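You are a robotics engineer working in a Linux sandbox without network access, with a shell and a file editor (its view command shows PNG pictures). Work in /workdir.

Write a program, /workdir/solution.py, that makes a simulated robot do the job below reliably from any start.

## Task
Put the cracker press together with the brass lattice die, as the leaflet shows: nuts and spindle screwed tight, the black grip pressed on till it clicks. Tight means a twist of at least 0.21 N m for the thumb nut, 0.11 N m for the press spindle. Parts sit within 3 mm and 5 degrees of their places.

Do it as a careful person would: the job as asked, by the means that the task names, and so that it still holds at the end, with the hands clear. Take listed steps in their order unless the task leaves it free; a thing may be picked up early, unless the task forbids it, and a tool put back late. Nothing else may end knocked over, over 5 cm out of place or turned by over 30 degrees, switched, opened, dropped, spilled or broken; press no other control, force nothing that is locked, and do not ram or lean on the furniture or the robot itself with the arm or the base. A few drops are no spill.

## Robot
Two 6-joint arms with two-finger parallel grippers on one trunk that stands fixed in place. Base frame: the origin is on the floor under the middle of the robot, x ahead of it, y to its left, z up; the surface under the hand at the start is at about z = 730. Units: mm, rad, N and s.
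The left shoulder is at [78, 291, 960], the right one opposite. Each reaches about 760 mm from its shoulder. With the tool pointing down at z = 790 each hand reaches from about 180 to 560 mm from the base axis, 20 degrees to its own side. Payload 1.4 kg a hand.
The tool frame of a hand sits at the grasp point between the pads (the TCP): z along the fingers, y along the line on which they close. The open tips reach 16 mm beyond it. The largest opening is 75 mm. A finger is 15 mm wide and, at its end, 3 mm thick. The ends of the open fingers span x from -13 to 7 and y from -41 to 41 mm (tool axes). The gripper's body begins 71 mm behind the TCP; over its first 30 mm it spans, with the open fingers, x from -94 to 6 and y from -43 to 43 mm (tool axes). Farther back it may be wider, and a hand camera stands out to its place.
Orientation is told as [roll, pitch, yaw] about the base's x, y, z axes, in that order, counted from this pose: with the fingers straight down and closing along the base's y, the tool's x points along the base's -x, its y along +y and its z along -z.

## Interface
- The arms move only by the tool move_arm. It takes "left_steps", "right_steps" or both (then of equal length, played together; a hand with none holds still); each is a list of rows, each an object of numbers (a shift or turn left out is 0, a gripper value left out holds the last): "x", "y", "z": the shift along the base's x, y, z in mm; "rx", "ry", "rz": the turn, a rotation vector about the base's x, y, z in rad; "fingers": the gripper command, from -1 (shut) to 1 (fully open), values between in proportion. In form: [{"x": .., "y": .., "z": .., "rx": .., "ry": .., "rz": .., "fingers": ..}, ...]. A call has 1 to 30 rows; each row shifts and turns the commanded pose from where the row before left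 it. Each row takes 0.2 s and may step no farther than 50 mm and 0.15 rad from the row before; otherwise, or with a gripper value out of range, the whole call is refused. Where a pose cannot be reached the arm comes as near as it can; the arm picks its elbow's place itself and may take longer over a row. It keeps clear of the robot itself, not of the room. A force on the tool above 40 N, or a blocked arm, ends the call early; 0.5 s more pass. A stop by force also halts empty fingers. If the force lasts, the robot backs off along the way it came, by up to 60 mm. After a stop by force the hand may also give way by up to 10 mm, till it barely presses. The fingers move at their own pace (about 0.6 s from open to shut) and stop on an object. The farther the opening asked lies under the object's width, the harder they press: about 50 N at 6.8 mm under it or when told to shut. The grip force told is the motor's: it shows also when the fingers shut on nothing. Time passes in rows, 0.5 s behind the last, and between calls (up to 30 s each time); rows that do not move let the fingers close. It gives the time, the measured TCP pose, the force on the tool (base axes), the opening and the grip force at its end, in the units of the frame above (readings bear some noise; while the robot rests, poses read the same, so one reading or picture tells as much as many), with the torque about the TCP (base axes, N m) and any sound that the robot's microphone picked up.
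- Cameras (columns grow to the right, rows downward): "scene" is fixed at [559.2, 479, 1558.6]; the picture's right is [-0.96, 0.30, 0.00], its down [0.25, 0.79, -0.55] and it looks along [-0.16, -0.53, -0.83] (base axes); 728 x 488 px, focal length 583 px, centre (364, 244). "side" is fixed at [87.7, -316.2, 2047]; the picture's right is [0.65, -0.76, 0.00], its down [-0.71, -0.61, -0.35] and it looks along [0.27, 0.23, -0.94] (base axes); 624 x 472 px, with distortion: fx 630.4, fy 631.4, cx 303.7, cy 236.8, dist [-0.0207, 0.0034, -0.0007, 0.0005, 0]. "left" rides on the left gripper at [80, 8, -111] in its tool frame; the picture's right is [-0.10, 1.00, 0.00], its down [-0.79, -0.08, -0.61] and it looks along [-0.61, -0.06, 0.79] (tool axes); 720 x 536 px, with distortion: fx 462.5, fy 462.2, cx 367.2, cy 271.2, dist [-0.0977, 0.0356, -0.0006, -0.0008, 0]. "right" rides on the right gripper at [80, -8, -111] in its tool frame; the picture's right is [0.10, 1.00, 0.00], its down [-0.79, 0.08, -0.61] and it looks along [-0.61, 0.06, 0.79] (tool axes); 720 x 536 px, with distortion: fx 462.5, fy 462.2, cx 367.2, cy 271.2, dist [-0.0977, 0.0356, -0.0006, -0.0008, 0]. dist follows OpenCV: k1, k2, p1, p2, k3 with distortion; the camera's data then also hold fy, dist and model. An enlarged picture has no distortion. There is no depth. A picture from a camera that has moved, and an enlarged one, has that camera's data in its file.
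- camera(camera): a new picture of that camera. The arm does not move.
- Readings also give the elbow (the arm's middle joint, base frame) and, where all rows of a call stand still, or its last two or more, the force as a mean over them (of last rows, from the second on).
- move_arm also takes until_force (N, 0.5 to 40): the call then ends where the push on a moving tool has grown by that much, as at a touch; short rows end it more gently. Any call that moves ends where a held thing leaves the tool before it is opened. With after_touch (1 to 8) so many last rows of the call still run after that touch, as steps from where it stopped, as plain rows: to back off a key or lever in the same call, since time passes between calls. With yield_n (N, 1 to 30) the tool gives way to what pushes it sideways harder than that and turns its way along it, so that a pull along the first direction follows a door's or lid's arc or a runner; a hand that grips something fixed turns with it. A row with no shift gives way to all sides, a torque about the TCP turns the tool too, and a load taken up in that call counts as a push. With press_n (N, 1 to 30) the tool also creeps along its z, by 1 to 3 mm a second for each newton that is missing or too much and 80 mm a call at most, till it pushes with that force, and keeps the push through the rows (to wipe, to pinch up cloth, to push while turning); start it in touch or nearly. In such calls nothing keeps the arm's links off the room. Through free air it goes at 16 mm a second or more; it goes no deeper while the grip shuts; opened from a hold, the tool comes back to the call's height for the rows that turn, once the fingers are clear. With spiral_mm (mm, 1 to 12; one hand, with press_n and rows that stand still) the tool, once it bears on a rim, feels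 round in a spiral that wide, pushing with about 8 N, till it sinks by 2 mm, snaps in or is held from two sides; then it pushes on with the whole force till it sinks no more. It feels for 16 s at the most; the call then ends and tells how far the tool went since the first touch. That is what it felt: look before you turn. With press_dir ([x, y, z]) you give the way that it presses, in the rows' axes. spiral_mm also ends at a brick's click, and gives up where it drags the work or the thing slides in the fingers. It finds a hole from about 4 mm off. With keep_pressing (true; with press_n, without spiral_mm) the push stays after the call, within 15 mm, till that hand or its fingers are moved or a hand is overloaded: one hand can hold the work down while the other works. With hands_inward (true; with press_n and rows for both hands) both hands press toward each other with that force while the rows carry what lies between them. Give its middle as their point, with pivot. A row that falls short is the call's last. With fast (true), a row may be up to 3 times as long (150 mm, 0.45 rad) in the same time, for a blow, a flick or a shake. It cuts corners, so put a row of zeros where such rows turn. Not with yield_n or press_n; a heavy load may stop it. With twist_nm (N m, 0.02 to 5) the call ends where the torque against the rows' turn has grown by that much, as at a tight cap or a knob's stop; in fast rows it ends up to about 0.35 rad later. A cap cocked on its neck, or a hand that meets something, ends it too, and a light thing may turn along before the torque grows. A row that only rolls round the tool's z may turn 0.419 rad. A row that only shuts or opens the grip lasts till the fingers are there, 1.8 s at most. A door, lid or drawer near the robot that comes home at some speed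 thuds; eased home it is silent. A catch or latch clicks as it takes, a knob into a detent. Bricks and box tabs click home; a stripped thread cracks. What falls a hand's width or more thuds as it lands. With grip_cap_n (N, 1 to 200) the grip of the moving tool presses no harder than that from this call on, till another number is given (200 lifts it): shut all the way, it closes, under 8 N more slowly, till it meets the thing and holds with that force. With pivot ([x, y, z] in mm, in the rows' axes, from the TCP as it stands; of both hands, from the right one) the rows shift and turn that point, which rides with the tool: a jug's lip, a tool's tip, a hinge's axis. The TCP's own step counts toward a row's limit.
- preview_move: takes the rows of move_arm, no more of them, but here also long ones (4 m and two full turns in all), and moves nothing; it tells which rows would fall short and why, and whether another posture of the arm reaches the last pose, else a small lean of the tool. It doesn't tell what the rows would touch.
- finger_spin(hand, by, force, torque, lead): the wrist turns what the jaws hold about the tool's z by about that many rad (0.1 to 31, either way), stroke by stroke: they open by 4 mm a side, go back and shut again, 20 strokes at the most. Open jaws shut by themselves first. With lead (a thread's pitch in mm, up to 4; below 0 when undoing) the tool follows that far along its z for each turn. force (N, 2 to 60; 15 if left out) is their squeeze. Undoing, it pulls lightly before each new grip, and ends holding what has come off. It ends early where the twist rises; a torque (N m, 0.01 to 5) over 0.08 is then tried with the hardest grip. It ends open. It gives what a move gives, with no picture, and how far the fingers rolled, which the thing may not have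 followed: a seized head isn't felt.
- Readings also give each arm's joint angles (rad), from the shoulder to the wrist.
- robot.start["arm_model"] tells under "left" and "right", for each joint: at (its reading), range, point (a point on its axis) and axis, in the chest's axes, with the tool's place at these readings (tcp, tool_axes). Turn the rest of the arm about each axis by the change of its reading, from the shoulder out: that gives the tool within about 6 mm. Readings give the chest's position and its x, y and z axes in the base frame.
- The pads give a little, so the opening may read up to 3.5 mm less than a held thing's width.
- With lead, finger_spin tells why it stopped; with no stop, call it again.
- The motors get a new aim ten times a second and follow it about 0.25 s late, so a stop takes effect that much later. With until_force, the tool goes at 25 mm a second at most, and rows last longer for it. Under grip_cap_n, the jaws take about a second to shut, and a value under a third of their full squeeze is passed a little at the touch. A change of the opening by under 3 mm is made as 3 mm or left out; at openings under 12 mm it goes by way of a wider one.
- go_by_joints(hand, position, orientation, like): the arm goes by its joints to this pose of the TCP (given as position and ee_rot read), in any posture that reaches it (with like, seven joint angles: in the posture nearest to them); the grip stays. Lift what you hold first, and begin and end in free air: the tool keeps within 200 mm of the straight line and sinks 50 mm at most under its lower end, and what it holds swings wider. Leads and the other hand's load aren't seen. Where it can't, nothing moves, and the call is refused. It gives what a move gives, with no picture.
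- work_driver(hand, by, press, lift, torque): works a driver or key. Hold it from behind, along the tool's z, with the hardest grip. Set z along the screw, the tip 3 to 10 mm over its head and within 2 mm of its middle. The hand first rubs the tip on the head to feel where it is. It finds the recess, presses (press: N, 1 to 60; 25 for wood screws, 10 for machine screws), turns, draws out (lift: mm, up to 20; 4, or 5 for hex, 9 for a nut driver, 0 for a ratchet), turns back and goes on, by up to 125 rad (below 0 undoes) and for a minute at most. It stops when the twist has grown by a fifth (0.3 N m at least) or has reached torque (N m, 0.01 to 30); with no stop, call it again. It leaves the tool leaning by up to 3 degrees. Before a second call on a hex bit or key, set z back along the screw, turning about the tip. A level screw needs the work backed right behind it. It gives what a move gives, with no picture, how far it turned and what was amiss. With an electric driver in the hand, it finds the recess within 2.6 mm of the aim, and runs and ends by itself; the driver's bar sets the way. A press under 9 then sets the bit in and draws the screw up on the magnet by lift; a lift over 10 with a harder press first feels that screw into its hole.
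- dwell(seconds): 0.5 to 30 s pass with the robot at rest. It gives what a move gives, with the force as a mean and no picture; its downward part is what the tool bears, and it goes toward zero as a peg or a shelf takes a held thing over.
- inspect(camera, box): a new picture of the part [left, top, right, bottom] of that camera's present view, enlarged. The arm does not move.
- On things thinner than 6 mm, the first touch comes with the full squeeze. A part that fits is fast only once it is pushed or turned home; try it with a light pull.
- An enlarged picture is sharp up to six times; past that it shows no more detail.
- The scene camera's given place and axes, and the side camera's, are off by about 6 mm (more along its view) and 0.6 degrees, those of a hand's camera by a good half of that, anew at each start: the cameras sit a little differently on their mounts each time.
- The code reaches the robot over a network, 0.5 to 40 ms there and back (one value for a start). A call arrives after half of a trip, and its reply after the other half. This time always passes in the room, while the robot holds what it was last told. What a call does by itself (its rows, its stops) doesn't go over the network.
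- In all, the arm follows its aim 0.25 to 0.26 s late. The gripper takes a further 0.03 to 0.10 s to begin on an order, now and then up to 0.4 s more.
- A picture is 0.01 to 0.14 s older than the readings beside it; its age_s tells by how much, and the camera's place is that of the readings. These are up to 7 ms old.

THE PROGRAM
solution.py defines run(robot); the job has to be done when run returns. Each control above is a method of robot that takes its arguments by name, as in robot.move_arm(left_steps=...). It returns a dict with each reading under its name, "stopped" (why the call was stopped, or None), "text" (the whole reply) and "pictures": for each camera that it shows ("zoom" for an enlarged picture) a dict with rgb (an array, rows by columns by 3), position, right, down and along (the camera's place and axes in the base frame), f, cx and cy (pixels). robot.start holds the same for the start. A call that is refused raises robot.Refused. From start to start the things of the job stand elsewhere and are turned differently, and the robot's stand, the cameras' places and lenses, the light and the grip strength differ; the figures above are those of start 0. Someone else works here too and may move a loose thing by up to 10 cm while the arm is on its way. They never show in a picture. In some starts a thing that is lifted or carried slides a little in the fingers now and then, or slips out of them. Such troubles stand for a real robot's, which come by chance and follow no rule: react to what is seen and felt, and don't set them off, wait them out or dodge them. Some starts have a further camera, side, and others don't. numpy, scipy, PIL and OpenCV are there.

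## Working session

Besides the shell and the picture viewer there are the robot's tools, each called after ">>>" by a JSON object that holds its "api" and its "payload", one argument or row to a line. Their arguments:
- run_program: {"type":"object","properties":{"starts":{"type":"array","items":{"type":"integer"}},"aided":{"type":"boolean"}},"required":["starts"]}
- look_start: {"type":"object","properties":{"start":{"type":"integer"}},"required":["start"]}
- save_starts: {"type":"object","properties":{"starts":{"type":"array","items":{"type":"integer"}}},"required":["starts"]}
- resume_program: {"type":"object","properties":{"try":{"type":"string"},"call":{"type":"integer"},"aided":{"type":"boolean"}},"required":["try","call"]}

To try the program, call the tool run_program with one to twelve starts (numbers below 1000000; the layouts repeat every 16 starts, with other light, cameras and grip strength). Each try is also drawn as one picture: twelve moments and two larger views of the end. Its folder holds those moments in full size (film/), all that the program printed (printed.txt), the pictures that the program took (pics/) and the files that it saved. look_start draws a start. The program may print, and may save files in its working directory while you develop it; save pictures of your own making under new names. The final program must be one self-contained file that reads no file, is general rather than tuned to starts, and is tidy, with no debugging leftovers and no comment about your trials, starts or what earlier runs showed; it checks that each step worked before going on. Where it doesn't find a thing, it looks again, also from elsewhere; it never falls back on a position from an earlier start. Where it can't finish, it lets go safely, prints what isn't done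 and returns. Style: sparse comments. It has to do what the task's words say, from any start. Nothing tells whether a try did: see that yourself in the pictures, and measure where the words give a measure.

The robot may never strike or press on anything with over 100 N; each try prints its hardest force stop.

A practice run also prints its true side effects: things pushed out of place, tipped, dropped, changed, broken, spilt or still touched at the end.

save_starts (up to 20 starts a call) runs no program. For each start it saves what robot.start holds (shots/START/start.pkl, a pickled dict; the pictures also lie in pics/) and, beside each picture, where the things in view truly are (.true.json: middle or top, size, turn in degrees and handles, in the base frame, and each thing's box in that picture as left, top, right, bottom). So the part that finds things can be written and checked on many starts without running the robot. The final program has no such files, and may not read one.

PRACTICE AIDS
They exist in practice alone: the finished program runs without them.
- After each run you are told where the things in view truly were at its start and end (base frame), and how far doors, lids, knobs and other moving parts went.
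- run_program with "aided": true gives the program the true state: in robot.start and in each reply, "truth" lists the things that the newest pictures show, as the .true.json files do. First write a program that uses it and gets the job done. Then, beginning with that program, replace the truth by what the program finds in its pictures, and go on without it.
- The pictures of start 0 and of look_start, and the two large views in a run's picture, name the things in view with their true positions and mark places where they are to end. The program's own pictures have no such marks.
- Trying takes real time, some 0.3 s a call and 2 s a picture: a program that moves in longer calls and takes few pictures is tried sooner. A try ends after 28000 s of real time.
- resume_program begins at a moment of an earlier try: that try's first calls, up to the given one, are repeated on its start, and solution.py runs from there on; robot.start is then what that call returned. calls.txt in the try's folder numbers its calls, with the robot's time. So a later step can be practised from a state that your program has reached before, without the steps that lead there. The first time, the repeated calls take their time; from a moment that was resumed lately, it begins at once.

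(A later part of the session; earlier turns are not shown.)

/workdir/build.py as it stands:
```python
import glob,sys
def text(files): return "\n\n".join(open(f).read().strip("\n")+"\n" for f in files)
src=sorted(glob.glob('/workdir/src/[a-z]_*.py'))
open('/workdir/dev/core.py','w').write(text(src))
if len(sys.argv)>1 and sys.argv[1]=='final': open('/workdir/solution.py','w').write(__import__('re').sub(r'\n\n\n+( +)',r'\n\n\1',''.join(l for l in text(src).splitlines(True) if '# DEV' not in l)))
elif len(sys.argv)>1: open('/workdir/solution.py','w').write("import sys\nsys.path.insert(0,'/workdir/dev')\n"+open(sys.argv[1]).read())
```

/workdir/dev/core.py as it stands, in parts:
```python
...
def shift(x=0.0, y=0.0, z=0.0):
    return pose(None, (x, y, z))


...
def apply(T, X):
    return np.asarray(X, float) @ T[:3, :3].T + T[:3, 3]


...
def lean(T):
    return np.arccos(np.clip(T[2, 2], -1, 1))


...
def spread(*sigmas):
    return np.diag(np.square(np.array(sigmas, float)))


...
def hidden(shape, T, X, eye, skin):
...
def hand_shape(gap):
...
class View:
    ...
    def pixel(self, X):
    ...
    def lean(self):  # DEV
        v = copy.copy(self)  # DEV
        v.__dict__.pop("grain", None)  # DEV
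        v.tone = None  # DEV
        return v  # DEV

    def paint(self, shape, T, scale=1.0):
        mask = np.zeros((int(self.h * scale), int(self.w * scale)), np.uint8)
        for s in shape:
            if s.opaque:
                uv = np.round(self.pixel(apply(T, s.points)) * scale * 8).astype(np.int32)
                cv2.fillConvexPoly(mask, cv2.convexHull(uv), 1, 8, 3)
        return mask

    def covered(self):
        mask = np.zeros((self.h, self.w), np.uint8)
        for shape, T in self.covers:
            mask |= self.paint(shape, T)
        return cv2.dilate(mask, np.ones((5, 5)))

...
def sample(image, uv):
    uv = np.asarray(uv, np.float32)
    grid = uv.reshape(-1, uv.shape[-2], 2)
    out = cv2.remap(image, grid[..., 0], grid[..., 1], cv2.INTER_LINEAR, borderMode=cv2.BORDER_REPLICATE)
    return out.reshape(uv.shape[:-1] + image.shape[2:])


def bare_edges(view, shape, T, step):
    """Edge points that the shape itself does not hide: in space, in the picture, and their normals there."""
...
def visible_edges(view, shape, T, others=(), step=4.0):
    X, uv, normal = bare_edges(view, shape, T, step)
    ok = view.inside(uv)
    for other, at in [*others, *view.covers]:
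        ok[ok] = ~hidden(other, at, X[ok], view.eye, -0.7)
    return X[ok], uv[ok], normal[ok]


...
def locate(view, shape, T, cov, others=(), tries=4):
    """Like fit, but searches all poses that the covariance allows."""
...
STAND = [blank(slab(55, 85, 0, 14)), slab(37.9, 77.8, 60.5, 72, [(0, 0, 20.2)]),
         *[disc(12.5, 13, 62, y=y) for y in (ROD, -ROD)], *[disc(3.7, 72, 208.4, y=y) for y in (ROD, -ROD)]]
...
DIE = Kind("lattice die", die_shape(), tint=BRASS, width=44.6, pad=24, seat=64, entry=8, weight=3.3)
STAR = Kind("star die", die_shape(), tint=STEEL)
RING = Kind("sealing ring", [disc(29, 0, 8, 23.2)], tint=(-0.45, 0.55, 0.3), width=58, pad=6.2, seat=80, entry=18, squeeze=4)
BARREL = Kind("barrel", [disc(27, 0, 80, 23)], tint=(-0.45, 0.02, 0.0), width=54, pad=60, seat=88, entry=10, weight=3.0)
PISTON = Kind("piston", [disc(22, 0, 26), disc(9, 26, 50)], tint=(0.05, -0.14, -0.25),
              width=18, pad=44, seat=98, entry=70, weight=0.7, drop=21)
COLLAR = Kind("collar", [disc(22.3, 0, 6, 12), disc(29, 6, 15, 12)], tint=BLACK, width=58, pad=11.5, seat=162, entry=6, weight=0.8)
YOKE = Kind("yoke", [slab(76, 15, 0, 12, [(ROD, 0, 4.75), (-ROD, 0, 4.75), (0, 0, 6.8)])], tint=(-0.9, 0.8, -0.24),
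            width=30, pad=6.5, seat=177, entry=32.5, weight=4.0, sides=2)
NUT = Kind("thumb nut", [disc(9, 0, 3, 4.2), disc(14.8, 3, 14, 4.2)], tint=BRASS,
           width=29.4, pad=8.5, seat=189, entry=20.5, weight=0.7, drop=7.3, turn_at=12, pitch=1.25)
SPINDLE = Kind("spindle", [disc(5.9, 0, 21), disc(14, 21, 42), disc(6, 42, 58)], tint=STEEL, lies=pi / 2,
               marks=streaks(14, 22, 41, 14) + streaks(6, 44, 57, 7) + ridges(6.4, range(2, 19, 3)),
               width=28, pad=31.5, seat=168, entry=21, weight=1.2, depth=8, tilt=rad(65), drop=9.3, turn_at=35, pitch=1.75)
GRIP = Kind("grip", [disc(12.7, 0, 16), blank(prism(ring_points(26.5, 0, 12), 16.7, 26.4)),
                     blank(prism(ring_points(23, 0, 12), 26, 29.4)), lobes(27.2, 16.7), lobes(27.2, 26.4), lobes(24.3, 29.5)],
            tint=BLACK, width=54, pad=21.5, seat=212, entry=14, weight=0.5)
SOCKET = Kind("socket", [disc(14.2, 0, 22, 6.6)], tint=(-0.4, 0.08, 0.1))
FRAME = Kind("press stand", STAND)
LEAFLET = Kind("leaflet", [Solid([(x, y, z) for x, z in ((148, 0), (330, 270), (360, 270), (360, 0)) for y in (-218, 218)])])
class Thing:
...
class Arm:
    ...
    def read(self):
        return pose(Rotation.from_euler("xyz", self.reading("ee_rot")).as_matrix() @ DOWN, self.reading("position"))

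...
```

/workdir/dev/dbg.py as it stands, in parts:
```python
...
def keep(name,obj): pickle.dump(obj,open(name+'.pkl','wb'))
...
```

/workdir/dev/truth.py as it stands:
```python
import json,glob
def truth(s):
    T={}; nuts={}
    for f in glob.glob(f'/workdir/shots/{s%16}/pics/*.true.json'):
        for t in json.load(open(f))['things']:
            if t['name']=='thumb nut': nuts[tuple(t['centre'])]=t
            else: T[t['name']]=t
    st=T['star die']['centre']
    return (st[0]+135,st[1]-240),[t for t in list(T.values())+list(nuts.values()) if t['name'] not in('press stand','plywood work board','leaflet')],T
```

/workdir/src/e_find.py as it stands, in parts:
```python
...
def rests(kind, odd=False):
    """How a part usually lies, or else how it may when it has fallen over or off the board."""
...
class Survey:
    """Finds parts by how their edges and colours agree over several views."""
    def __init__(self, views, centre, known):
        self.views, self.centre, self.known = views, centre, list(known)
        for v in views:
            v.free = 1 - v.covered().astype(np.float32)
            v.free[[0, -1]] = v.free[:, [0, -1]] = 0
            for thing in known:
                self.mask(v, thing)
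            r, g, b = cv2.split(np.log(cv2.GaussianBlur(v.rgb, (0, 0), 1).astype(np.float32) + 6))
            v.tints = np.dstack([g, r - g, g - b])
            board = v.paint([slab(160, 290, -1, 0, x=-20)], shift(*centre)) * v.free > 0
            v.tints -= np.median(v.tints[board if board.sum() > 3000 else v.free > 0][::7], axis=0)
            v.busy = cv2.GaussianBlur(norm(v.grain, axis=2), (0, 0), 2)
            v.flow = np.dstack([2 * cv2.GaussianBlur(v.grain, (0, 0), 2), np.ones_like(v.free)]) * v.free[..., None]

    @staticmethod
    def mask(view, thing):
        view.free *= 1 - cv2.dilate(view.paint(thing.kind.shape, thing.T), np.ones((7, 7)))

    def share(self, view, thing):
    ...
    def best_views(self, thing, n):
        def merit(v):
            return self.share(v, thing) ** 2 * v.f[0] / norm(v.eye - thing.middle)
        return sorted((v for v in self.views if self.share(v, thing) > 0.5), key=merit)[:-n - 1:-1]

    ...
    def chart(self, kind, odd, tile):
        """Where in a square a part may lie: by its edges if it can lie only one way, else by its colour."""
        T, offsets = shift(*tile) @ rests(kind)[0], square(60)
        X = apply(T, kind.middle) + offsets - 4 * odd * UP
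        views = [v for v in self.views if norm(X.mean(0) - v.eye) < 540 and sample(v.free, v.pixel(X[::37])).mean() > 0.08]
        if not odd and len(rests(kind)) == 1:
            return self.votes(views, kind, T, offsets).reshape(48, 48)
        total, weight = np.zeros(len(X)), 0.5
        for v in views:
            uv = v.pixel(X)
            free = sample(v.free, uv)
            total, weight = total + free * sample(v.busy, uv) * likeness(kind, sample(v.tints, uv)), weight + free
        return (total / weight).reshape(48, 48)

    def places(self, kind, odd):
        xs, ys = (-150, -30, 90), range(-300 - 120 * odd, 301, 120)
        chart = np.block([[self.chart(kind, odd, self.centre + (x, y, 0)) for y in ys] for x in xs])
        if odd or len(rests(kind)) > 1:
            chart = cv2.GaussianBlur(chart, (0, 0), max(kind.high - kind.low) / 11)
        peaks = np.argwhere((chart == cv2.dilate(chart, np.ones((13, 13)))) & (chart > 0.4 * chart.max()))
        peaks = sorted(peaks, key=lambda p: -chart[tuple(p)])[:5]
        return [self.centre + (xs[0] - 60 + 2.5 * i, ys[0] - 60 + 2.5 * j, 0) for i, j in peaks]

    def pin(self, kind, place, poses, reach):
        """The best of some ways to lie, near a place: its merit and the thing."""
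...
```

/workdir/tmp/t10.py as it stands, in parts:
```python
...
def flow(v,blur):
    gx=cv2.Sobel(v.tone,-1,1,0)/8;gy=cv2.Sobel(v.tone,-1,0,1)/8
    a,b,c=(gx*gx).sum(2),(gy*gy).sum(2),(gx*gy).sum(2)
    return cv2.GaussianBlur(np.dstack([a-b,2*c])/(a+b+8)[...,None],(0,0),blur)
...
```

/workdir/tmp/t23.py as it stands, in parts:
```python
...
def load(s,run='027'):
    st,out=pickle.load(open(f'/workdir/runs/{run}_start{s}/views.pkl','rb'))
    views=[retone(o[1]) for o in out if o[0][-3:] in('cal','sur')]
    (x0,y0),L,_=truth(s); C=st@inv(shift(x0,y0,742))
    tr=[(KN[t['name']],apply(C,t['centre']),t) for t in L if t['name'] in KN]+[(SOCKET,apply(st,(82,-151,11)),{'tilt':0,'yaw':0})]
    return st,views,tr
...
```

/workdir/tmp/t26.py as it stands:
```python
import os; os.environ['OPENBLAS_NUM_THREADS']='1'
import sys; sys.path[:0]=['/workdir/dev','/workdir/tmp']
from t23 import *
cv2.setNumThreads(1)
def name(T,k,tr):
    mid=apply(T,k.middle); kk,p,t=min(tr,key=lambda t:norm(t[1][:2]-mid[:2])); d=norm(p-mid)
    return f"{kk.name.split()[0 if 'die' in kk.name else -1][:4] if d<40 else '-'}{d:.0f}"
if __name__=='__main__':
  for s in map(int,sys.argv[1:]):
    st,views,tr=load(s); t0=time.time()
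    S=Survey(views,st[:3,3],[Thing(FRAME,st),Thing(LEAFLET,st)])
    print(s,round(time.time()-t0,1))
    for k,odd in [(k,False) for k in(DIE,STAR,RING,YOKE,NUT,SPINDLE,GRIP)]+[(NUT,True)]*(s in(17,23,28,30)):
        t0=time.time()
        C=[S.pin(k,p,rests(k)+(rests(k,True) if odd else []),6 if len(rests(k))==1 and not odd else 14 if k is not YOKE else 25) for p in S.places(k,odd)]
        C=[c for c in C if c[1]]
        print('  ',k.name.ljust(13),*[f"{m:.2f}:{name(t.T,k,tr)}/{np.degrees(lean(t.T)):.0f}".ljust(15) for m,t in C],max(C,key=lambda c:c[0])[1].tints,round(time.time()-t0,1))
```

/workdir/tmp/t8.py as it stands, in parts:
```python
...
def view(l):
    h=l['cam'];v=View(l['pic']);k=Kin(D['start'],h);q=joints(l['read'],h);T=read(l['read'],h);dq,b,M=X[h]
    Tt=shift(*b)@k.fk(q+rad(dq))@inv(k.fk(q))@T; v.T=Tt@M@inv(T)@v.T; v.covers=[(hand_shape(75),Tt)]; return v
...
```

```bash
cd /workdir; python3 - <<'E'
p='src/e_find.py'; s=open(p).read()
s=s.replace('''        view.free *= 1 - cv2.dilate(view.paint(thing.kind.shape, thing.T), np.ones((7, 7)))
''','''        keep = 1 - cv2.dilate(view.paint(thing.kind.shape, thing.T), np.ones((7, 7)))
        view.flow *= keep[..., None]
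''')
s=s.replace('''            v.free = 1 - v.covered().astype(np.float32)
            v.free[[0, -1]] = v.free[:, [0, -1]] = 0
            for thing in known:
                self.mask(v, thing)
''','''            v.flow = np.dstack([2 * cv2.GaussianBlur(v.grain, (0, 0), 2), np.ones((v.h, v.w), np.float32)])
            v.flow[v.covered() > 0] = v.flow[[0, -1]] = v.flow[:, [0, -1]] = 0
            v.free, v.busy = v.flow[..., 2], cv2.GaussianBlur(norm(v.grain, axis=2), (0, 0), 2)
            for thing in known:
                self.mask(v, thing)
''')
s=s.replace('''            v.busy = cv2.GaussianBlur(norm(v.grain, axis=2), (0, 0), 2)
            v.flow = np.dstack([2 * cv2.GaussianBlur(v.grain, (0, 0), 2), np.ones_like(v.free)]) * v.free[..., None]
''','')
s=s.replace("sample(v.free, v.pixel(X[::37])).mean()","sample(v.flow, v.pixel(X[::37]))[:, 2].mean()").replace("free = sample(v.free, uv)","free = sample(v.flow, uv)[:, 2]")
s=s.replace("v.free, v.busy = v.flow[..., 2], cv2","v.busy = cv2").replace("shift(*centre)) * v.free > 0","shift(*centre)) * v.flow[..., 2] > 0").replace("else v.free > 0]","else v.flow[..., 2] > 0]")
s=s.replace('''        peaks = sorted(peaks, key=lambda p: -chart[tuple(p)])[:5]
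''','''        peaks = sorted(peaks, key=lambda p: -chart[tuple(p)])[:5]
        self.peaks = [chart[tuple(p)] for p in peaks]  # DEV
''')
open(p,'w').write(s)
E
python3 build.py
cat > tmp/t27.py <<'E'
from t26 import *
def stripes(views,T):
    out=[]
    for z0,z1 in((6.5,18.5),(44.5,55.5)):
        e=[]
        for v in views:
            eye=apply(inv(T),v.eye); a=atan2(eye[1],eye[0]); 
            X=np.array([[(5.8*cos(a+d),5.8*sin(a+d),z) for z in np.arange(z0,z1,.5)] for d in(-.7,-.35,0,.35,.7)])
            Xw=apply(T,X); hid=hidden(SPINDLE.shape[1:2],T,Xw.reshape(-1,3),v.eye,-1.5).reshape(X.shape[:2])
            g=sample(v.tone,v.pixel(Xw)).mean(2); d=abs(g[:,3:-3]*2-g[:,:-6]-g[:,6:]); ok=~(hid[:,:-6]|hid[:,6:])
            e.append(np.median(d[ok]) if ok.sum()>20 else np.nan)
        out.append(np.array(e))
    return out
for s in map(int,sys.argv[1:]):
    st,views,tr=load(s); t0=time.time()
    S=Survey(views,st[:3,3],[Thing(FRAME,st),Thing(LEAFLET,st)])
    print(s); got=[]
    for k in (BARREL,RING,PISTON,COLLAR,DIE,STAR,GRIP,YOKE,SOCKET,NUT,NUT,SPINDLE):
        for odd in(False,True):
            R=rests(k)+(rests(k,True) if odd else [])
            C=[S.pin(k,p,R,6 if len(R)==1 else .45*max(k.high-k.low)) for p in S.places(k,odd)]
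            C=[c+(pk,) for c,pk in zip(C,S.peaks) if c[1]]
            if k in(SPINDLE,YOKE) or odd: print('  ',k.name.ljust(13),*[f"{m:.2f}({pk:.2f}):{name(t.T,k,tr)}/{np.degrees(lean(t.T)):.0f}{np.round(t.middle-st[:3,3])[:2].astype(int)}".ljust(15) for m,t,pk in C])
            m,t,_=max(C,key=lambda c:c[0]) if C else (0,None,0)
            if m>(.7 if k is NUT and not odd else .35): break
        if t:
            got.append((m,t))
            for v in views: S.mask(v,t)
            if k is SPINDLE: print('     stripes',*stripes(vs,t.T))
        if k is NUT: 
            p=[x for x in tr if x[0] is SPINDLE][0][1]; vs=S.best_views(Thing(SPINDLE,shift(*p)@shift(z=-29)),5)
    print('  ',*[f"{m:.2f}:{name(t.T,t.kind,tr)}" for m,t in got],round(time.time()-t0,1))
    pr=[];ab=[]
    for m,t in got:
        oth=[(u.kind.shape,u.T) for _,u in got if u is not t]+[(STAND,st)]; a=[]
        for v in views:
            if norm(v.eye-t.middle)<420 and len(visible_edges(v,t.kind.shape,t.T,oth)[0])>.85*len(bare_edges(v,t.kind.shape,t.T,4)[0]):
                a.append(locate(v,t.kind.shape,t.T,spread(2,2,.5,.01,.01,.05),oth,1)[1])
        pr.append(f"{t.kind.name[:4]} {min(a,default=9):.2f}")
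    print('   present',*pr)
E
cd tmp; python3 t27.py 17 23 16 > o1 & python3 t27.py 30 20 28; wait; cat o1
```

```text
30
   yoke          1.04(0.07):yoke1/0[-171  -51]
   thumb nut     0.55(0.34):nut5/90[ -90 -327] 0.13(0.19):-111/53[  69 -408]
   spindle       0.53(0.38):spin1/90[  69 -297] 0.30(0.32):-109/90[-221  135] 0.28(0.30):-77/90[-204   81] 0.03(0.29):yoke25/90[-185  -69] 0.29(0.28):-166/90[-216 -209]
     stripes [15.83  7.4    nan   nan   nan] [2.5  1.75 1.22 1.15 0.79]
   0.96:barr0 1.16:ring1 0.96:pist0 0.99:coll1 0.86:latt1 0.80:star1 0.75:grip1 1.04:yoke1 0.91:sock3 0.88:nut1 0.55:nut5 0.53:spin1 8.2
17
   yoke          1.07(0.05):yoke0/0[-117   19]
   thumb nut     0.94(0.19):nut5/32[-159 -318] 0.23(0.16):-107/53[  56 -407]
   spindle       0.50(0.36):spin7/90[ -77 -252] 0.39(0.32):-120/90[-222 -207] 0.24(0.31):-54/90[-201  -96] 0.15(0.30):ring24/90[-192  157] 0.22(0.30):ring31/90[-194  130]
     stripes [1.76 4.37 8.66 2.69 1.71] [17.98 17.83 14.6  19.54 18.19]
   0.93:barr0 1.28:ring1 0.99:pist0 1.08:coll1 0.81:latt0 0.86:star1 0.81:grip1 1.07:yoke0 0.90:sock2 0.86:nut1 0.94:nut5 0.50:spin7 8.1Traceback (most recent call last):
  File "/workdir/tmp/t27.py", line 37, in <module>
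    if norm(v.eye-t.middle)<420 and len(visible_edges(v,t.kind.shape,t.T,oth)[0])>.85*len(bare_edges(v,t.kind.shape,t.T,4)[0]):
                                        ~~~~~~~~~~~~~^^^^^^^^^^^^^^^^^^^^^^^^
  File "/workdir/dev/core.py", line 332, in visible_edges
    ok[ok] = ~hidden(other, at, X[ok], view.eye, -0.7)
              ~~~~~~^^^^^^^^^^^^^^^^^^^^^^^^^^^^^^^^^^
  File "/workdir/dev/core.py", line 204, in hidden
    if s.opaque and (((s.centre - P) ** 2).sum(1) - np.einsum("ij,ij->i", s.centre - P, D) ** 2 < s.radius ** 2).any():
                       ^^^^^^^^
AttributeError: 'Solid' object has no attribute 'centre'
Traceback (most recent call last):
  File "/workdir/tmp/t27.py", line 37, in <module>
    if norm(v.eye-t.middle)<420 and len(visible_edges(v,t.kind.shape,t.T,oth)[0])>.85*len(bare_edges(v,t.kind.shape,t.T,4)[0]):
                                        ~~~~~~~~~~~~~^^^^^^^^^^^^^^^^^^^^^^^^
  File "/workdir/dev/core.py", line 332, in visible_edges
    ok[ok] = ~hidden(other, at, X[ok], view.eye, -0.7)
              ~~~~~~^^^^^^^^^^^^^^^^^^^^^^^^^^^^^^^^^^
  File "/workdir/dev/core.py", line 204, in hidden
    if s.opaque and (((s.centre - P) ** 2).sum(1) - np.einsum("ij,ij->i", s.centre - P, D) ** 2 < s.radius ** 2).any():
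                       ^^^^^^^^
AttributeError: 'Solid' object has no attribute 'centre'
```

```bash
cd /workdir/tmp; python3 - <<'E'
s=open('t23.py').read()
s=s.replace("    (x0,y0),L,_=truth(s);","    for v in views: v.covers=[(hand_shape(75),T) for _,T in v.covers]\n    (x0,y0),L,_=truth(s);")
open('t23.py','w').write(s)
E
python3 t27.py 17 23 16 > o1 & python3 t27.py 30 20 28; wait; cat o1
```

```text
30
   yoke          1.04(0.07):yoke1/0[-171  -51]
   thumb nut     0.55(0.34):nut5/90[ -90 -327] 0.13(0.19):-111/53[  69 -408]
   spindle       0.53(0.38):spin1/90[  69 -297] 0.30(0.32):-109/90[-221  135] 0.28(0.30):-77/90[-204   81] 0.03(0.29):yoke25/90[-185  -69] 0.29(0.28):-166/90[-216 -209]
     stripes [15.83  7.4    nan   nan   nan] [2.5  1.75 1.22 1.15 0.79]
   0.96:barr0 1.16:ring1 0.96:pist0 0.99:coll1 0.86:latt1 0.80:star1 0.75:grip1 1.04:yoke1 0.91:sock3 0.88:nut1 0.55:nut5 0.53:spin1 7.5
   present barr 0.69 seal 0.83 pist 0.68 coll 0.72 latt 0.59 star 0.72 grip 0.29 yoke 0.88 sock 0.65 thum 0.67 thum 0.37 spin 0.56
20
   yoke          1.10(0.06):yoke1/0[-146   39]
   spindle       0.44(0.33):spin6/90[ 89 -68] 0.30(0.31):-66/90[-201  131] 0.01(0.31):-52/90[-185    5] 0.31(0.30):-150/90[-218 -235] 0.21(0.28):-159/90[-223 -101]
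     stripes [2.22  nan 1.96 2.1  0.74] [ 7.19  3.43  2.08  3.88 11.45]
   0.99:barr1 1.16:ring0 0.87:pist0 0.98:coll1 0.93:latt2 0.89:star1 0.95:grip1 1.10:yoke1 0.94:sock3 0.98:nut1 0.97:nut0 0.44:spin6 6.8
   present barr 0.60 seal 0.78 pist 9.00 coll 0.60 latt 0.57 star 0.70 grip 0.49 yoke 0.84 sock 0.58 thum 0.62 thum 0.65 spin 0.51
28
   yoke          1.12(0.05):yoke1/0[-130  -10]
   thumb nut     0.77(0.27):nut2/0[ -10 -322] 0.36(0.21):-127/44[  68 -422]
   spindle       0.48(0.35):spin7/90[-151 -140] 0.52(0.34):nut32/90[ -30 -305] 0.35(0.33):-55/90[ -1 331] 0.30(0.32):-102/90[-204   59]
     stripes [0.73 0.37 3.22 3.41 2.69] [1.67 3.44 0.24 0.46  nan]
   1.04:barr0 1.33:ring1 0.96:pist1 0.99:coll2 0.84:latt1 0.80:star1 0.78:grip1 1.12:yoke1 0.92:sock2 0.82:nut2 0.77:nut2 0.52:nut32 7.4
   present barr 0.51 seal 0.91 pist 0.70 coll 0.67 latt 9.00 star 0.68 grip 0.30 yoke 0.87 sock 0.55 thum 0.68 thum 9.00 spin 0.10
17
   yoke          1.07(0.05):yoke0/0[-117   19]
   thumb nut     0.94(0.19):nut5/32[-159 -318] 0.23(0.16):-107/53[  56 -407]
   spindle       0.50(0.36):spin7/90[ -77 -252] 0.39(0.32):-120/90[-222 -207] 0.24(0.31):-54/90[-201  -96] 0.15(0.30):ring24/90[-192  157] 0.22(0.30):ring31/90[-194  130]
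     stripes [1.76 4.37 8.66 2.69 1.71] [17.98 17.83 14.6  19.54 18.19]
   0.93:barr0 1.28:ring1 0.99:pist0 1.08:coll1 0.81:latt0 0.86:star1 0.81:grip1 1.07:yoke0 0.90:sock2 0.86:nut1 0.94:nut5 0.50:spin7 7.6
   present barr 0.70 seal 0.90 pist 0.74 coll 0.82 latt 0.62 star 0.76 grip 0.42 yoke 0.92 sock 0.54 thum 0.54 thum 9.00 spin 0.61
23
   yoke          1.00(0.07):yoke1/0[-173    9]
   thumb nut     0.73(0.27):nut7/33[-151 -316] 0.30(0.18):-182/44[  79 -420] 0.41(0.17):-174/44[  66 -418]
   spindle       0.42(0.41):spin1/90[ -13 -188] 0.26(0.32):-120/90[-203  144] 0.00(0.30):yoke24/90[-183   29] 0.35(0.27):-99/90[-218 -240] 0.20(0.27):-74/90[-186  -64]
     stripes [15.79 17.26  7.07  7.8  10.42] [0.75 2.09  nan 1.45 1.93]
   0.82:barr1 1.30:ring1 0.93:pist0 0.89:coll1 0.83:latt1 0.76:star1 0.72:grip1 1.00:yoke1 0.91:sock3 0.96:nut0 0.73:nut7 0.42:spin1 7.2
   present barr 0.53 seal 0.88 pist 0.67 coll 0.66 latt 0.56 star 0.68 grip 0.29 yoke 0.73 sock 0.59 thum 0.72 thum 0.47 spin 0.50
16
   yoke          1.09(0.06):yoke1/0[-131  -10]
   spindle       0.43(0.34):spin1/90[ 112 -130] 0.26(0.33):-96/90[-203  132] 0.23(0.26):-126/90[-205 -112] 0.18(0.26):-46/90[ 31 296]
     stripes [16.36 17.76  2.76   nan  2.17] [1.82 2.46 1.67 1.84 0.9 ]
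   0.85:barr0 1.20:ring0 0.97:pist0 0.94:coll1 0.94:latt0 0.91:star0 0.87:grip0 1.09:yoke1 0.97:sock2 0.93:nut1 0.81:nut1 0.43:spin1 7.6
   present barr 0.61 seal 0.83 pist 0.61 coll 0.60 latt 0.56 star 0.58 grip 0.33 yoke 0.91 sock 0.64 thum 0.67 thum 0.72 spin 0.58
```

```bash
cd /workdir; cat runs/024_start2/solution.py; cut -c1-190 runs/024_start2/log.txt | head -90
```

```text
import sys
sys.path.insert(0,'/workdir/dev')
from dbg import *
def run(robot):
    c,(s1,s2,i1,i2,side,tools)=restore(robot,'/workdir/runs/023_start2/ck_nut2low.pkl'); a=c.arms[side=='right']
    n1,n2=c.things[i1],c.things[i2]
    def state(): 
        y=c.robot.truth['press yoke']
        return [nut_truth(c,s[:3,3])[1] for s in(s1,s2)],[nut_truth(c,s[:3,3])[0][2] for s in(s1,s2)],y['centre'],y['tilt'],y['yaw']
    def steps(a,tools,f):
        qs=[a.joints_for(T) for T in tools]
        a.fingers(0,grip_cap_n=f); P('grip',f,a.gap,a.reading('gripper_force'),state())
        for i in range(1,len(qs)-3,5):
            try: a.follow(qs[i:i+5])
            except Trouble: pass
            c.call('camera',camera='scene')
            P('  ',state(),a.reading('torque'),np.round(dd(a.tool,tools[min(i+4,len(qs)-1)]),1),a.gap,c.now.get('sound'))
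        a.fingers(43); a.follow(qs[:-3:-1]+qs[-4:0:-2]+qs[:1],np.zeros(6)); c.call('camera',camera='scene'); P('back',state())
    P(c.robot.truth['press yoke'],c.robot.nuts)
    for f in(25,25,200,200):
        steps(a,tools,f); c.gauge(a,n2,s2)
    a.reach(shift(z=25)@a.tool)
    a,tools=c.come_to(n1,s1)
    for f in(25,200,200):
        h=c.gauge(a,n1,s1); steps(a,[shift(z=h)@T for T in tools],f)
    c.gauge(a,n1,s1)
    a.reach(shift(z=25)@a.tool)
{'name': 'press yoke', 'centre': [485.0, -25.0, 925.0], 'size': [152.0, 30.0, 12.0], 'yaw': -90.0, 'tilt': 1, 'foot_top_z': [918.0, 932.0]} [{'name': 'thumb nut', 'centre': [486.0, 35.0, 937
grip 25 29.0 22.3 ([22.0, -21.0], [939.0, 937.0], [485.0, -25.0, 925.0], 1, -90.0)
   ([22.0, -30.0], [939.0, 937.0], [485.0, -25.0, 925.0], 1, -90.0) [-0.06  0.02  0.25] [-0.9 -3.8  1.   0.3 -0.   0.9] 27.9 None
   ([22.0, -47.0], [939.0, 937.0], [485.0, -24.0, 925.0], 1, -90.0) [-0.19 -0.04  0.29] [-2.2 -3.8  0.7 -0.4  0.1  1.7] 28.1 None
   ([23.0, -54.0], [939.0, 937.0], [485.0, -24.0, 925.0], 1, -90.0) [-0.04 -0.02  0.31] [-1.5 -2.   0.5 -0.6 -0.1  1.7] 29.0 None
   ([23.0, -55.0], [939.0, 937.0], [485.0, -24.0, 925.0], 1, -90.0) [-0.07  0.04  0.18] [-2.6 -1.9  1.  -0.3  0.4  1.1] 28.1 None
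   ([23.0, -58.0], [939.0, 937.0], [485.0, -24.0, 925.0], 1, -90.0) [ 0.14 -0.03  0.38] [-1.8 -1.   0.8 -0.5  0.1  1.8] 29.0 None
   ([23.0, -59.0], [939.0, 937.0], [485.0, -24.0, 925.0], 1, -90.0) [ 0.07 -0.04  0.21] [ 1.5 -1.9  1.5 -0.1 -0.2  0.7] 28.1 None
back ([23.0, -59.0], [939.0, 937.0], [485.0, -24.0, 925.0], 1, -90.0)
  gauge 0.81 0.72 [0.45 0.19 0.47] 750.0
grip 25 29.2 23.6 ([23.0, -59.0], [939.0, 937.0], [485.0, -24.0, 925.0], 1, -90.0)
   ([24.0, -61.0], [939.0, 937.0], [485.0, -24.0, 925.0], 1, -90.0) [-0.07 -0.09  0.27] [-0.7 -4.5 -0.1 -0.  -0.3  1.5] 28.4 None
   ([24.0, -64.0], [939.0, 937.0], [485.0, -24.0, 925.0], 1, -90.0) [-0.1   0.14  0.28] [-0.4 -1.1 -0.2  0.1 -0.4  1.1] 29.2 None
   ([25.0, -66.0], [939.0, 937.0], [485.0, -24.0, 925.0], 1, -90.0) [ 0.07 -0.03  0.42] [ 0.9  0.4 -0.4  0.  -0.9  1.9] 28.3 None
   ([25.0, -68.0], [939.0, 937.0], [485.0, -24.0, 925.0], 1, -90.0) [-0.06  0.06  0.19] [-0.2 -0.9  0.1 -0.1 -0.2  1.3] 29.2 None
   ([25.0, -69.0], [939.0, 937.0], [485.0, -24.0, 925.0], 1, -90.0) [0.01 0.03 0.36] [ 1.8 -0.8  0.1 -0.1 -0.5  1.7] 28.3 None
   ([26.0, -71.0], [939.0, 937.0], [485.0, -24.0, 925.0], 1, -90.0) [-0.05  0.05  0.12] [-0.3 -1.   1.2 -0.3  0.3  0.9] 29.0 None
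back ([27.0, -70.0], [939.0, 937.0], [485.0, -24.0, 925.0], 1, -90.0)
  gauge 0.83 0.66 [0.32 0.18 0.45] 766.5
grip 200 28.8 50.7 ([28.0, -70.0], [939.0, 937.0], [485.0, -24.0, 925.0], 1, -90.0)
   ([28.0, -72.0], [939.0, 937.0], [485.0, -24.0, 925.0], 1, -90.0) [-0.1   0.15  0.17] [ 1.4  1.   0.5  1.  -0.6  1.2] 28.4 None
   ([29.0, -79.0], [939.0, 937.0], [485.0, -24.0, 925.0], 1, -90.0) [-0.19  0.1   0.62] [ 2.   2.7  0.   0.6 -1.4  3.4] 28.1 None
   ([29.0, -83.0], [939.0, 937.0], [485.0, -24.0, 925.0], 1, -90.0) [-0.12  0.01  0.29] [ 2.4  1.3 -0.3  0.1 -0.9  2.7] 28.8 None
   ([29.0, -86.0], [939.0, 937.0], [485.0, -24.0, 925.0], 1, -90.0) [-0.23  0.26  0.74] [ 2.5  0.5  0.1 -0.3 -0.7  3.4] 27.7 None
   ([30.0, -89.0], [939.0, 937.0], [485.0, -24.0, 925.0], 1, -90.0) [-0.04 -0.03  0.4 ] [ 0.5 -1.9  0.4 -0.5  0.2  2.1] 29.0 None
   ([30.0, -91.0], [939.0, 937.0], [485.0, -24.0, 925.0], 1, -90.0) [0.03 0.07 0.51] [ 2.  -1.2  0.8 -0.9  0.2  2.1] 27.7 None
back ([32.0, -90.0], [939.0, 937.0], [485.0, -24.0, 925.0], 1, -90.0)
  gauge 0.84 0.63 [0.27 0.11 0.4 ] 781.8
grip 200 28.4 51.3 ([32.0, -90.0], [939.0, 937.0], [485.0, -24.0, 925.0], 1, -90.0)
   ([30.0, -98.0], [939.0, 937.0], [485.0, -24.0, 925.0], 1, -90.0) [-0.19 -0.08  0.27] [-0.1 -2.  -0.2  0.4 -0.4  1.7] 28.1 None
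   ([30.0, -118.0], [939.0, 937.0], [485.0, -25.0, 925.0], 1, -90.0) [-0.19 -0.01  0.28] [-0.9 -1.6 -0.3 -0.1 -0.1  1.7] 28.3 None
   ([35.0, -138.0], [939.0, 937.0], [485.0, -25.0, 925.0], 1, -90.0) [ 0.19 -0.2   0.18] [-1.4 -1.7 -1.3 -0.1  0.   1.2] 28.1 None
   ([40.0, -158.0], [939.0, 937.0], [485.0, -25.0, 925.0], 1, -90.0) [-0.25  0.23  0.21] [-2.1 -1.6 -1.1 -0.2  0.2  1.6] 28.1 None
   ([42.0, -178.0], [939.0, 937.0], [485.0, -25.0, 925.0], 1, -90.0) [ 0.41 -0.24  0.29] [-2.2 -0.6 -0.8 -0.3  0.4  1.3] 28.1 None
   ([42.0, 180.0], [939.0, 937.0], [485.0, -25.0, 925.0], 1, -90.0) [0.07 0.   0.46] [-0.3 -1.2 -0.3 -0.3  0.6  1.9] 29.0 None
back ([44.0, -180.0], [939.0, 937.0], [485.0, -24.0, 925.0], 1, -90.0)
  gauge 0.83 0.69 [0.21 0.23 0.29] 797.2
sweep right 33 57.00000000000001
  gauge 0.67 0.55 [-0.16 -0.04  0.27] 802.1
  gauge 0.62 0.5 [-0.35 -0.06  0.21] 803.6
grip 25 30.1 24.1 ([45.0, -180.0], [939.0, 937.0], [485.0, -24.0, 925.0], 1, -90.0)
   ([44.0, -179.0], [939.0, 937.0], [485.0, -24.0, 925.0], 1, -90.0) [0.06 0.01 0.09] [-0.3 -4.2 -0.9  0.2  0.2  0.1] 28.3 None
   ([25.0, -179.0], [939.0, 937.0], [485.0, -24.0, 925.0], 1, -90.0) [ 0.03 -0.06  0.11] [-2.1 -3.6 -1.7  0.1  0.4  0.7] 28.1 None
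   ([7.0, -177.0], [939.0, 937.0], [485.0, -24.0, 925.0], 1, -90.0) [-0.23 -0.02  0.15] [-3.2 -3.5 -1.7 -0.2  0.7  1.2] 28.1 None
   ([-13.0, -175.0], [939.0, 937.0], [485.0, -24.0, 925.0], 1, -91.0) [ 0.19 -0.11  0.2 ] [-4.3 -2.3 -1.6 -0.2  0.7  1.1] 28.1 None
   ([-15.0, -175.0], [939.0, 937.0], [485.0, -24.0, 925.0], 1, -91.0) [-0.05  0.1   0.18] [-0.8 -1.6 -1.6 -0.7  0.3  1. ] 29.3 None
   ([-16.0, -175.0], [939.0, 937.0], [485.0, -24.0, 925.0], 1, -91.0) [ 0.1  -0.05  0.32] [ 1.4 -2.1 -0.3 -0.4  0.2  1. ] 28.3 None
back ([-15.0, -175.0], [939.0, 937.0], [485.0, -24.0, 925.0], 1, -91.0)
  gauge 0.61 0.53 [-0.15 -0.1  -0.19] 820.5
grip 200 28.4 50.7 ([-14.0, -175.0], [939.0, 937.0], [485.0, -24.0, 925.0], 1, -90.0)
   ([-17.0, -175.0], [939.0, 937.0], [485.0, -24.0, 925.0], 1, -91.0) [-0.19 -0.04  0.43] [ 0.2 -2.5  1.   0.5 -0.6  1.2] 28.4 None
   ([-20.0, -175.0], [939.0, 937.0], [485.0, -24.0, 925.0], 1, -91.0) [ 0.03 -0.16  0.  ] [ 0.7 -0.7  0.4  0.5 -0.5  1.2] 28.6 None
   ([-23.0, -175.0], [939.0, 937.0], [485.0, -24.0, 925.0], 1, -91.0) [-0.15  0.1   0.49] [ 1.6  1.3 -0.2  0.1 -1.2  2.4] 28.3 None
   ([-25.0, -175.0], [939.0, 937.0], [485.0, -24.0, 925.0], 1, -91.0) [-0.18  0.01  0.22] [ 1.6 -0.2 -0.1 -0.3 -0.5  1.9] 28.6 None
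   ([-28.0, -175.0], [939.0, 937.0], [485.0, -24.0, 925.0], 1, -91.0) [-0.07  0.03  0.63] [ 1.  -0.2 -0.3 -0.7 -0.   2.5] 28.1 None
   ([-30.0, -175.0], [939.0, 937.0], [485.0, -24.0, 925.0], 1, -91.0) [-0.12  0.11  0.34] [ 0.7 -0.5  1.  -0.5  0.5  1.3] 28.8 None
back ([-30.0, -175.0], [939.0, 937.0], [485.0, -24.0, 925.0], 1, -91.0)
  gauge 0.5 0.6 [-0.47 -0.09 -0.36] 836.2
grip 200 28.6 51.1 ([-30.0, -175.0], [939.0, 937.0], [485.0, -24.0, 925.0], 1, -91.0)
   ([-31.0, -175.0], [939.0, 937.0], [485.0, -24.0, 925.0], 1, -91.0) [0.02 0.04 0.14] [-0.6 -1.6  1.2  0.8 -0.1  0.3] 28.1 None
   ([-34.0, -175.0], [939.0, 937.0], [485.0, -24.0, 925.0], 1, -91.0) [-0.11  0.05  0.51] [-0.8 -2.1 -0.   0.4 -0.6  2.2] 28.6 None
   ([-35.0, -175.0], [939.0, 937.0], [485.0, -24.0, 925.0], 1, -91.0) [-0.11  0.01  0.22] [ 1.1  0.5 -0.2  0.1 -0.4  1.4] 28.3 None
   ([-38.0, -175.0], [939.0, 937.0], [485.0, -24.0, 925.0], 1, -91.0) [-0.19  0.    0.47] [ 1.2  0.  -0.3 -0.3 -0.5  2.6] 28.6 None
   ([-38.0, -175.0], [939.0, 937.0], [485.0, -24.0, 925.0], 1, -91.0) [-0.24 -0.15  0.07] [ 1.5 -1.   0.1 -0.4 -0.1  1. ] 28.1 None
   ([-41.0, -175.0], [939.0, 937.0], [485.0, -24.0, 925.0], 1, -91.0) [-0.04  0.14  0.43] [-0.5 -0.8  0.8 -0.6  0.8  2. ] 28.6 None
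back ([-41.0, -175.0], [939.0, 937.0], [485.0, -24.0, 925.0], 1, -91.0)
  gauge 0.52 0.58 [-0.07  0.02 -0.58] 851.9
```

```bash
cd /workdir; cat runs/023_start2/solution.py | tail -32; cut -c1-150 runs/023_start2/log.txt | tail -62; grep -v "^  gauge" runs/026_start2/log.txt | head -32 | cut -c1-150
```

```text
import sys
sys.path.insert(0,'/workdir/dev')
from dbg import *
def run(robot):
    c,(seat,side,tools,h,i)=restore(robot,'/workdir/runs/022_start2/ck_low14.pkl'); a=c.arms[side=='right']
    n1=c.things[i]; s1=seat
    v=a.look(); z=a.look(box_of(v,apply(n1.T,NUT.cloud),25)); c.snap('zoom',z,[(NUT.shape,n1.T)])
    c.gauge(a,n1,s1)
    a.reach(shift(z=25)@a.tool)
    k=NUT
    t=min((t for t in c.things if t.kind is k),key=lambda t:t.T[2,3]); seat=c.stand@shift(0,60,k.seat)
    k.drop=7
    cost,a,A,B=c.plan(t,seat,k.entry+15-7); P('plan',k.name,a.side,round(cost,1),np.degrees(acos(-A[2,2])))
    s2=seat; seat=shift(z=-k.drop)@B@inv(A)@t.T
    c.take(a,t,A); c.insert(a,seat); t=c.release(a,12); P('left',dd(t.T,s2),nut_truth(c,s2[:3,3]))
    checkpoint(c,'nut2on',(s1,s2,c.things.index(n1),c.things.index(t)))
    a,tools=c.come_to(t,s2)
    for i in range(30):
        h=c.gauge(a,t,s2); P(i,nut_truth(c,s2[:3,3]))
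        if h<.8: break
        c.stroke(a,tools,h,k.width,200)
    checkpoint(c,'nut2low',(s1,s2,c.things.index(n1),c.things.index(t),a.side,tools))
    for i,f in enumerate((12,12,12,12,12,12)):
        c.stroke(a,tools,0,k.width,f); c.gauge(a,t,s2); P(f,nut_truth(c,s2[:3,3]),nut_truth(c,s1[:3,3]),tp(c.robot,'press yoke'))
    stroke 28.6 51.2 [0.04 0.26 0.11] [-0.13 -0.6   1.32 -0.23 -0.03 -0.2 ] None
  gauge 0.72 0.59 [-0.2  -0.07  6.21] 589.3
5 ([486.0, 35.0, 943.0], -143.0, 0)
    stroke 28.6 50.9 [-0.05  0.    0.1 ] [-0.65 -0.51  1.66 -0.24  0.1  -0.05] None
  gauge 0.71 0.56 [-0.19 -0.02  5.78] 599.2
6 ([486.0, 35.0, 943.0], 96.0, 0)
    stroke 27.7 51.2 [ 0.04 -0.05  0.12] [-0.33 -0.8   1.25 -0.06  0.27 -0.16] None
  gauge 0.72 0.59 [-0.12  0.02  5.42] 609.7
7 ([486.0, 35.0, 942.0], -24.0, 0)
    stroke 28.8 51.1 [ 0.35 -0.12  0.11] [-1.32 -0.33  1.46 -0.11  0.36 -0.06] None
  gauge 0.72 0.69 [-0.29 -0.11  4.94] 619.7
8 ([486.0, 35.0, 942.0], -144.0, 0)
    stroke 28.4 50.7 [0.03 0.12 0.06] [-1.19 -0.56  1.83 -0.41 -0.07  0.06] None
  gauge 0.7 0.61 [-0.15  0.02  4.61] 629.7
9 ([486.0, 35.0, 942.0], 95.0, 0)
    stroke 27.7 50.1 [0.05 0.02 0.07] [-1.22 -0.65  1.    0.19  0.23  0.14] None
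  gauge 0.71 0.65 [-0.23  0.07  4.18] 641.0
10 ([486.0, 35.0, 941.0], -25.0, 0)
    stroke 28.8 51.1 [ 0.16 -0.06  0.09] [-1.78 -0.53  1.86  0.07  0.54  0.06] None
  gauge 0.69 0.63 [-0.21  0.05  3.79] 651.4
11 ([486.0, 35.0, 941.0], -144.0, 0)
    stroke 28.4 50.7 [ 0.26 -0.09  0.09] [-0.82 -0.61  0.77  0.05  0.43 -0.06] None
  gauge 0.68 0.62 [-0.26  0.03  3.37] 661.7
12 ([486.0, 35.0, 940.0], 95.0, 0)
    stroke 27.9 51.2 [ 0.13 -0.13  0.07] [-0.73 -0.91  0.23  0.1   0.53 -0.18] None
  gauge 0.71 0.62 [-0.32 -0.01  3.12] 672.0
13 ([486.0, 35.0, 940.0], -25.0, 0)
    stroke 28.8 50.7 [ 0.07 -0.02  0.07] [-0.88 -1.26  0.89  0.19  0.51  0.3 ] None
  gauge 0.77 0.67 [-0.43 -0.04  2.56] 682.5
14 ([486.0, 35.0, 939.0], -145.0, 0)
    stroke 28.4 50.9 [0.09 0.01 0.04] [-1.63 -0.37 -1.14  0.14  0.64 -0.01] None
  gauge 0.77 0.56 [-0.49 -0.01  2.1 ] 692.5
15 ([486.0, 35.0, 939.0], 93.0, 0)
    stroke 27.9 50.7 [0.18 0.11 0.09] [-1.68 -0.52  1.46  0.12  0.42  0.41] None
  gauge 0.76 0.65 [-0.5  -0.03  1.82] 702.6
16 ([486.0, 35.0, 939.0], -25.0, 0)
    stroke 28.8 51.2 [ 0.14 -0.18  0.11] [-0.94 -1.7   0.16  0.29  0.76 -0.13] None
  gauge 0.77 0.58 [-0.36  0.01  1.28] 712.6
17 ([486.0, 35.0, 938.0], -145.0, 0)
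    stroke 28.4 50.6 [ 0.    0.2  -0.03] [-1.57 -0.51  2.37  0.15  0.25  0.15] None
  gauge 0.8 0.6 [-0.46 -0.07  0.85] 724.1
18 ([486.0, 35.0, 938.0], 94.0, 0)
    stroke 27.9 51.4 [-0.17  0.01  0.09] [-1.65 -0.96 -0.9  -0.49  0.45  0.74] None
  gauge 0.84 0.76 [0.29 0.19 0.55] 734.2
19 ([486.0, 35.0, 937.0], -21.0, 0)
CHECKPOINT nut2low 459 t 734.2
    stroke 29.2 9.2 [ 0.14 -0.05  0.01] [ 0.31 -1.63 -0.47 -0.22  0.32  0.43] None
  gauge 0.82 0.71 [0.32 0.21 0.37] 745.6
12 ([486.0, 35.0, 937.0], -98.0, 1) ([485.0, -85.0, 939.0], 44.0, 0) ([485.0, -25.0, 925.0], -90.0, 1)
    stroke 29.5 13.0 [-0.02  0.04  0.16] [-0.6  -0.83 -0.11 -0.5   0.33  0.96] None
  gauge 0.82 0.72 [0.38 0.16 0.3 ] 757.3
12 ([486.0, 35.0, 937.0], -115.0, 1) ([485.0, -85.0, 939.0], 59.0, 0) ([485.0, -24.0, 925.0], -90.0, 1)
    stroke 29.3 13.0 [ 0.21 -0.02  0.27] [ 0.51 -1.78 -0.05 -0.26  0.61  0.77] None
  gauge 0.8 0.66 [0.12 0.14 0.18] 768.0
12 ([486.0, 35.0, 937.0], -149.0, 1) ([485.0, -85.0, 939.0], 86.0, 0) ([485.0, -24.0, 925.0], -90.0, 1)
    stroke 29.3 8.3 [0.03 0.04 0.1 ] [ 2.05 -1.57  0.25 -0.19 -0.06  0.58] None
  gauge 0.75 0.78 [0.12 0.25 0.13] 780.1
12 ([486.0, 35.0, 937.0], -177.0, 1) ([485.0, -85.0, 940.0], 116.0, 0) ([485.0, -24.0, 925.0], -90.0, 1)
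    stroke 29.3 13.2 [-0.1   0.    0.04] [ 0.94 -2.24  0.71 -0.53  0.17  0.87] None
  gauge 0.75 0.73 [0.11 0.24 0.21] 790.9
12 ([486.0, 35.0, 937.0], -177.0, 1) ([485.0, -85.0, 940.0], 120.0, 0) ([485.0, -24.0, 925.0], -90.0, 1)
   STOP 486 move_arm stopped in row 8 (right hand): the held thing left the tool; the commanded pose is now the measured one
sweep right 33 57.00000000000001
200 ([485.0, -24.0, 948.0], 154.0, 0)
    stroke 27.0 50.8 [0.11 0.02 0.08] [ 1.07 -1.95 -1.33  0.51  0.04 -0.39] None
200 ([485.0, -25.0, 948.0], 26.0, 0)
    stroke 26.8 51.1 [0.11 0.13 0.1 ] [-1.24 -0.53  3.38  0.32 -0.12  0.05] None
200 ([485.0, -25.0, 947.0], -102.0, 0)
    stroke 26.8 51.1 [0.13 0.07 0.12] [-0.38 -1.03  3.54  0.67 -0.12 -0.17] None
200 ([485.0, -25.0, 946.0], 129.0, 0)
    stroke 26.8 51.0 [0.09 0.03 0.06] [-0.42 -0.59  0.89  0.38  0.2   0.38] None
200 ([485.0, -25.0, 946.0], 1.0, 0)
    stroke 26.8 51.3 [0.11 0.04 0.06] [-0.4  -0.69  2.44  0.33 -0.   -0.15] None
200 ([485.0, -25.0, 945.0], -127.0, 0)
    stroke 26.8 50.8 [0.14 0.02 0.  ] [-0.36 -0.48  0.76  0.46 -0.    0.17] None
200 ([485.0, -25.0, 945.0], 105.0, 0)
    stroke 26.8 51.2 [0.06 0.09 0.1 ] [-0.33 -0.4  -0.77  0.14  0.15  0.05] None
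12 ([485.0, -25.0, 944.0], -24.0, 0)
    stroke 27.4 12.7 [-0.04  0.    0.1 ] [ 0.09 -1.36  3.02  0.08 -0.27 -0.03] None
12 ([484.0, -25.0, 943.0], -152.0, 0)
    stroke 27.4 13.5 [0.11 0.04 0.06] [-0.74 -1.   -1.47  0.07  0.33  0.15] None
12 ([485.0, -25.0, 943.0], 80.0, 0)
    stroke 27.4 13.1 [0.04 0.03 0.07] [-0.41 -1.47  1.87  0.25 -0.1   0.05] None
12 ([485.0, -25.0, 942.0], -48.0, 0)
    stroke 27.4 12.5 [ 0.06 -0.04  0.11] [-0.31 -1.17  4.04  0.01  0.03  0.08] None
25 ([485.0, -25.0, 942.0], -176.0, 0)
    stroke 27.2 25.0 [0.06 0.11 0.08] [-1.01 -0.97  5.    0.41 -0.05  0.18] None
([485.0, -25.0, 941.0], 56.0, 0)
CHECKPOINT spintight 294 t 452.4
0.0 0.27338045835494995 [-2.87 -1.66 -0.93 -0.09  0.19 -2.49]
0.17453292519943295 0.2694976329803467 [-3.42 -1.59 -1.06 -0.07  0.24 13.02]
0.3490658503988659 0.34484758973121643 [-2.58 -0.28 -0.29 -0.01  0.08 21.61]
0.5235987755982988 0.36599746346473694 [-4.89  0.07 -1.07 -0.02  0.26 30.65]
0.6981317007977318 0.2789137661457062 [-2.01  0.01 -0.71  0.01  0.16 40.6 ]
```

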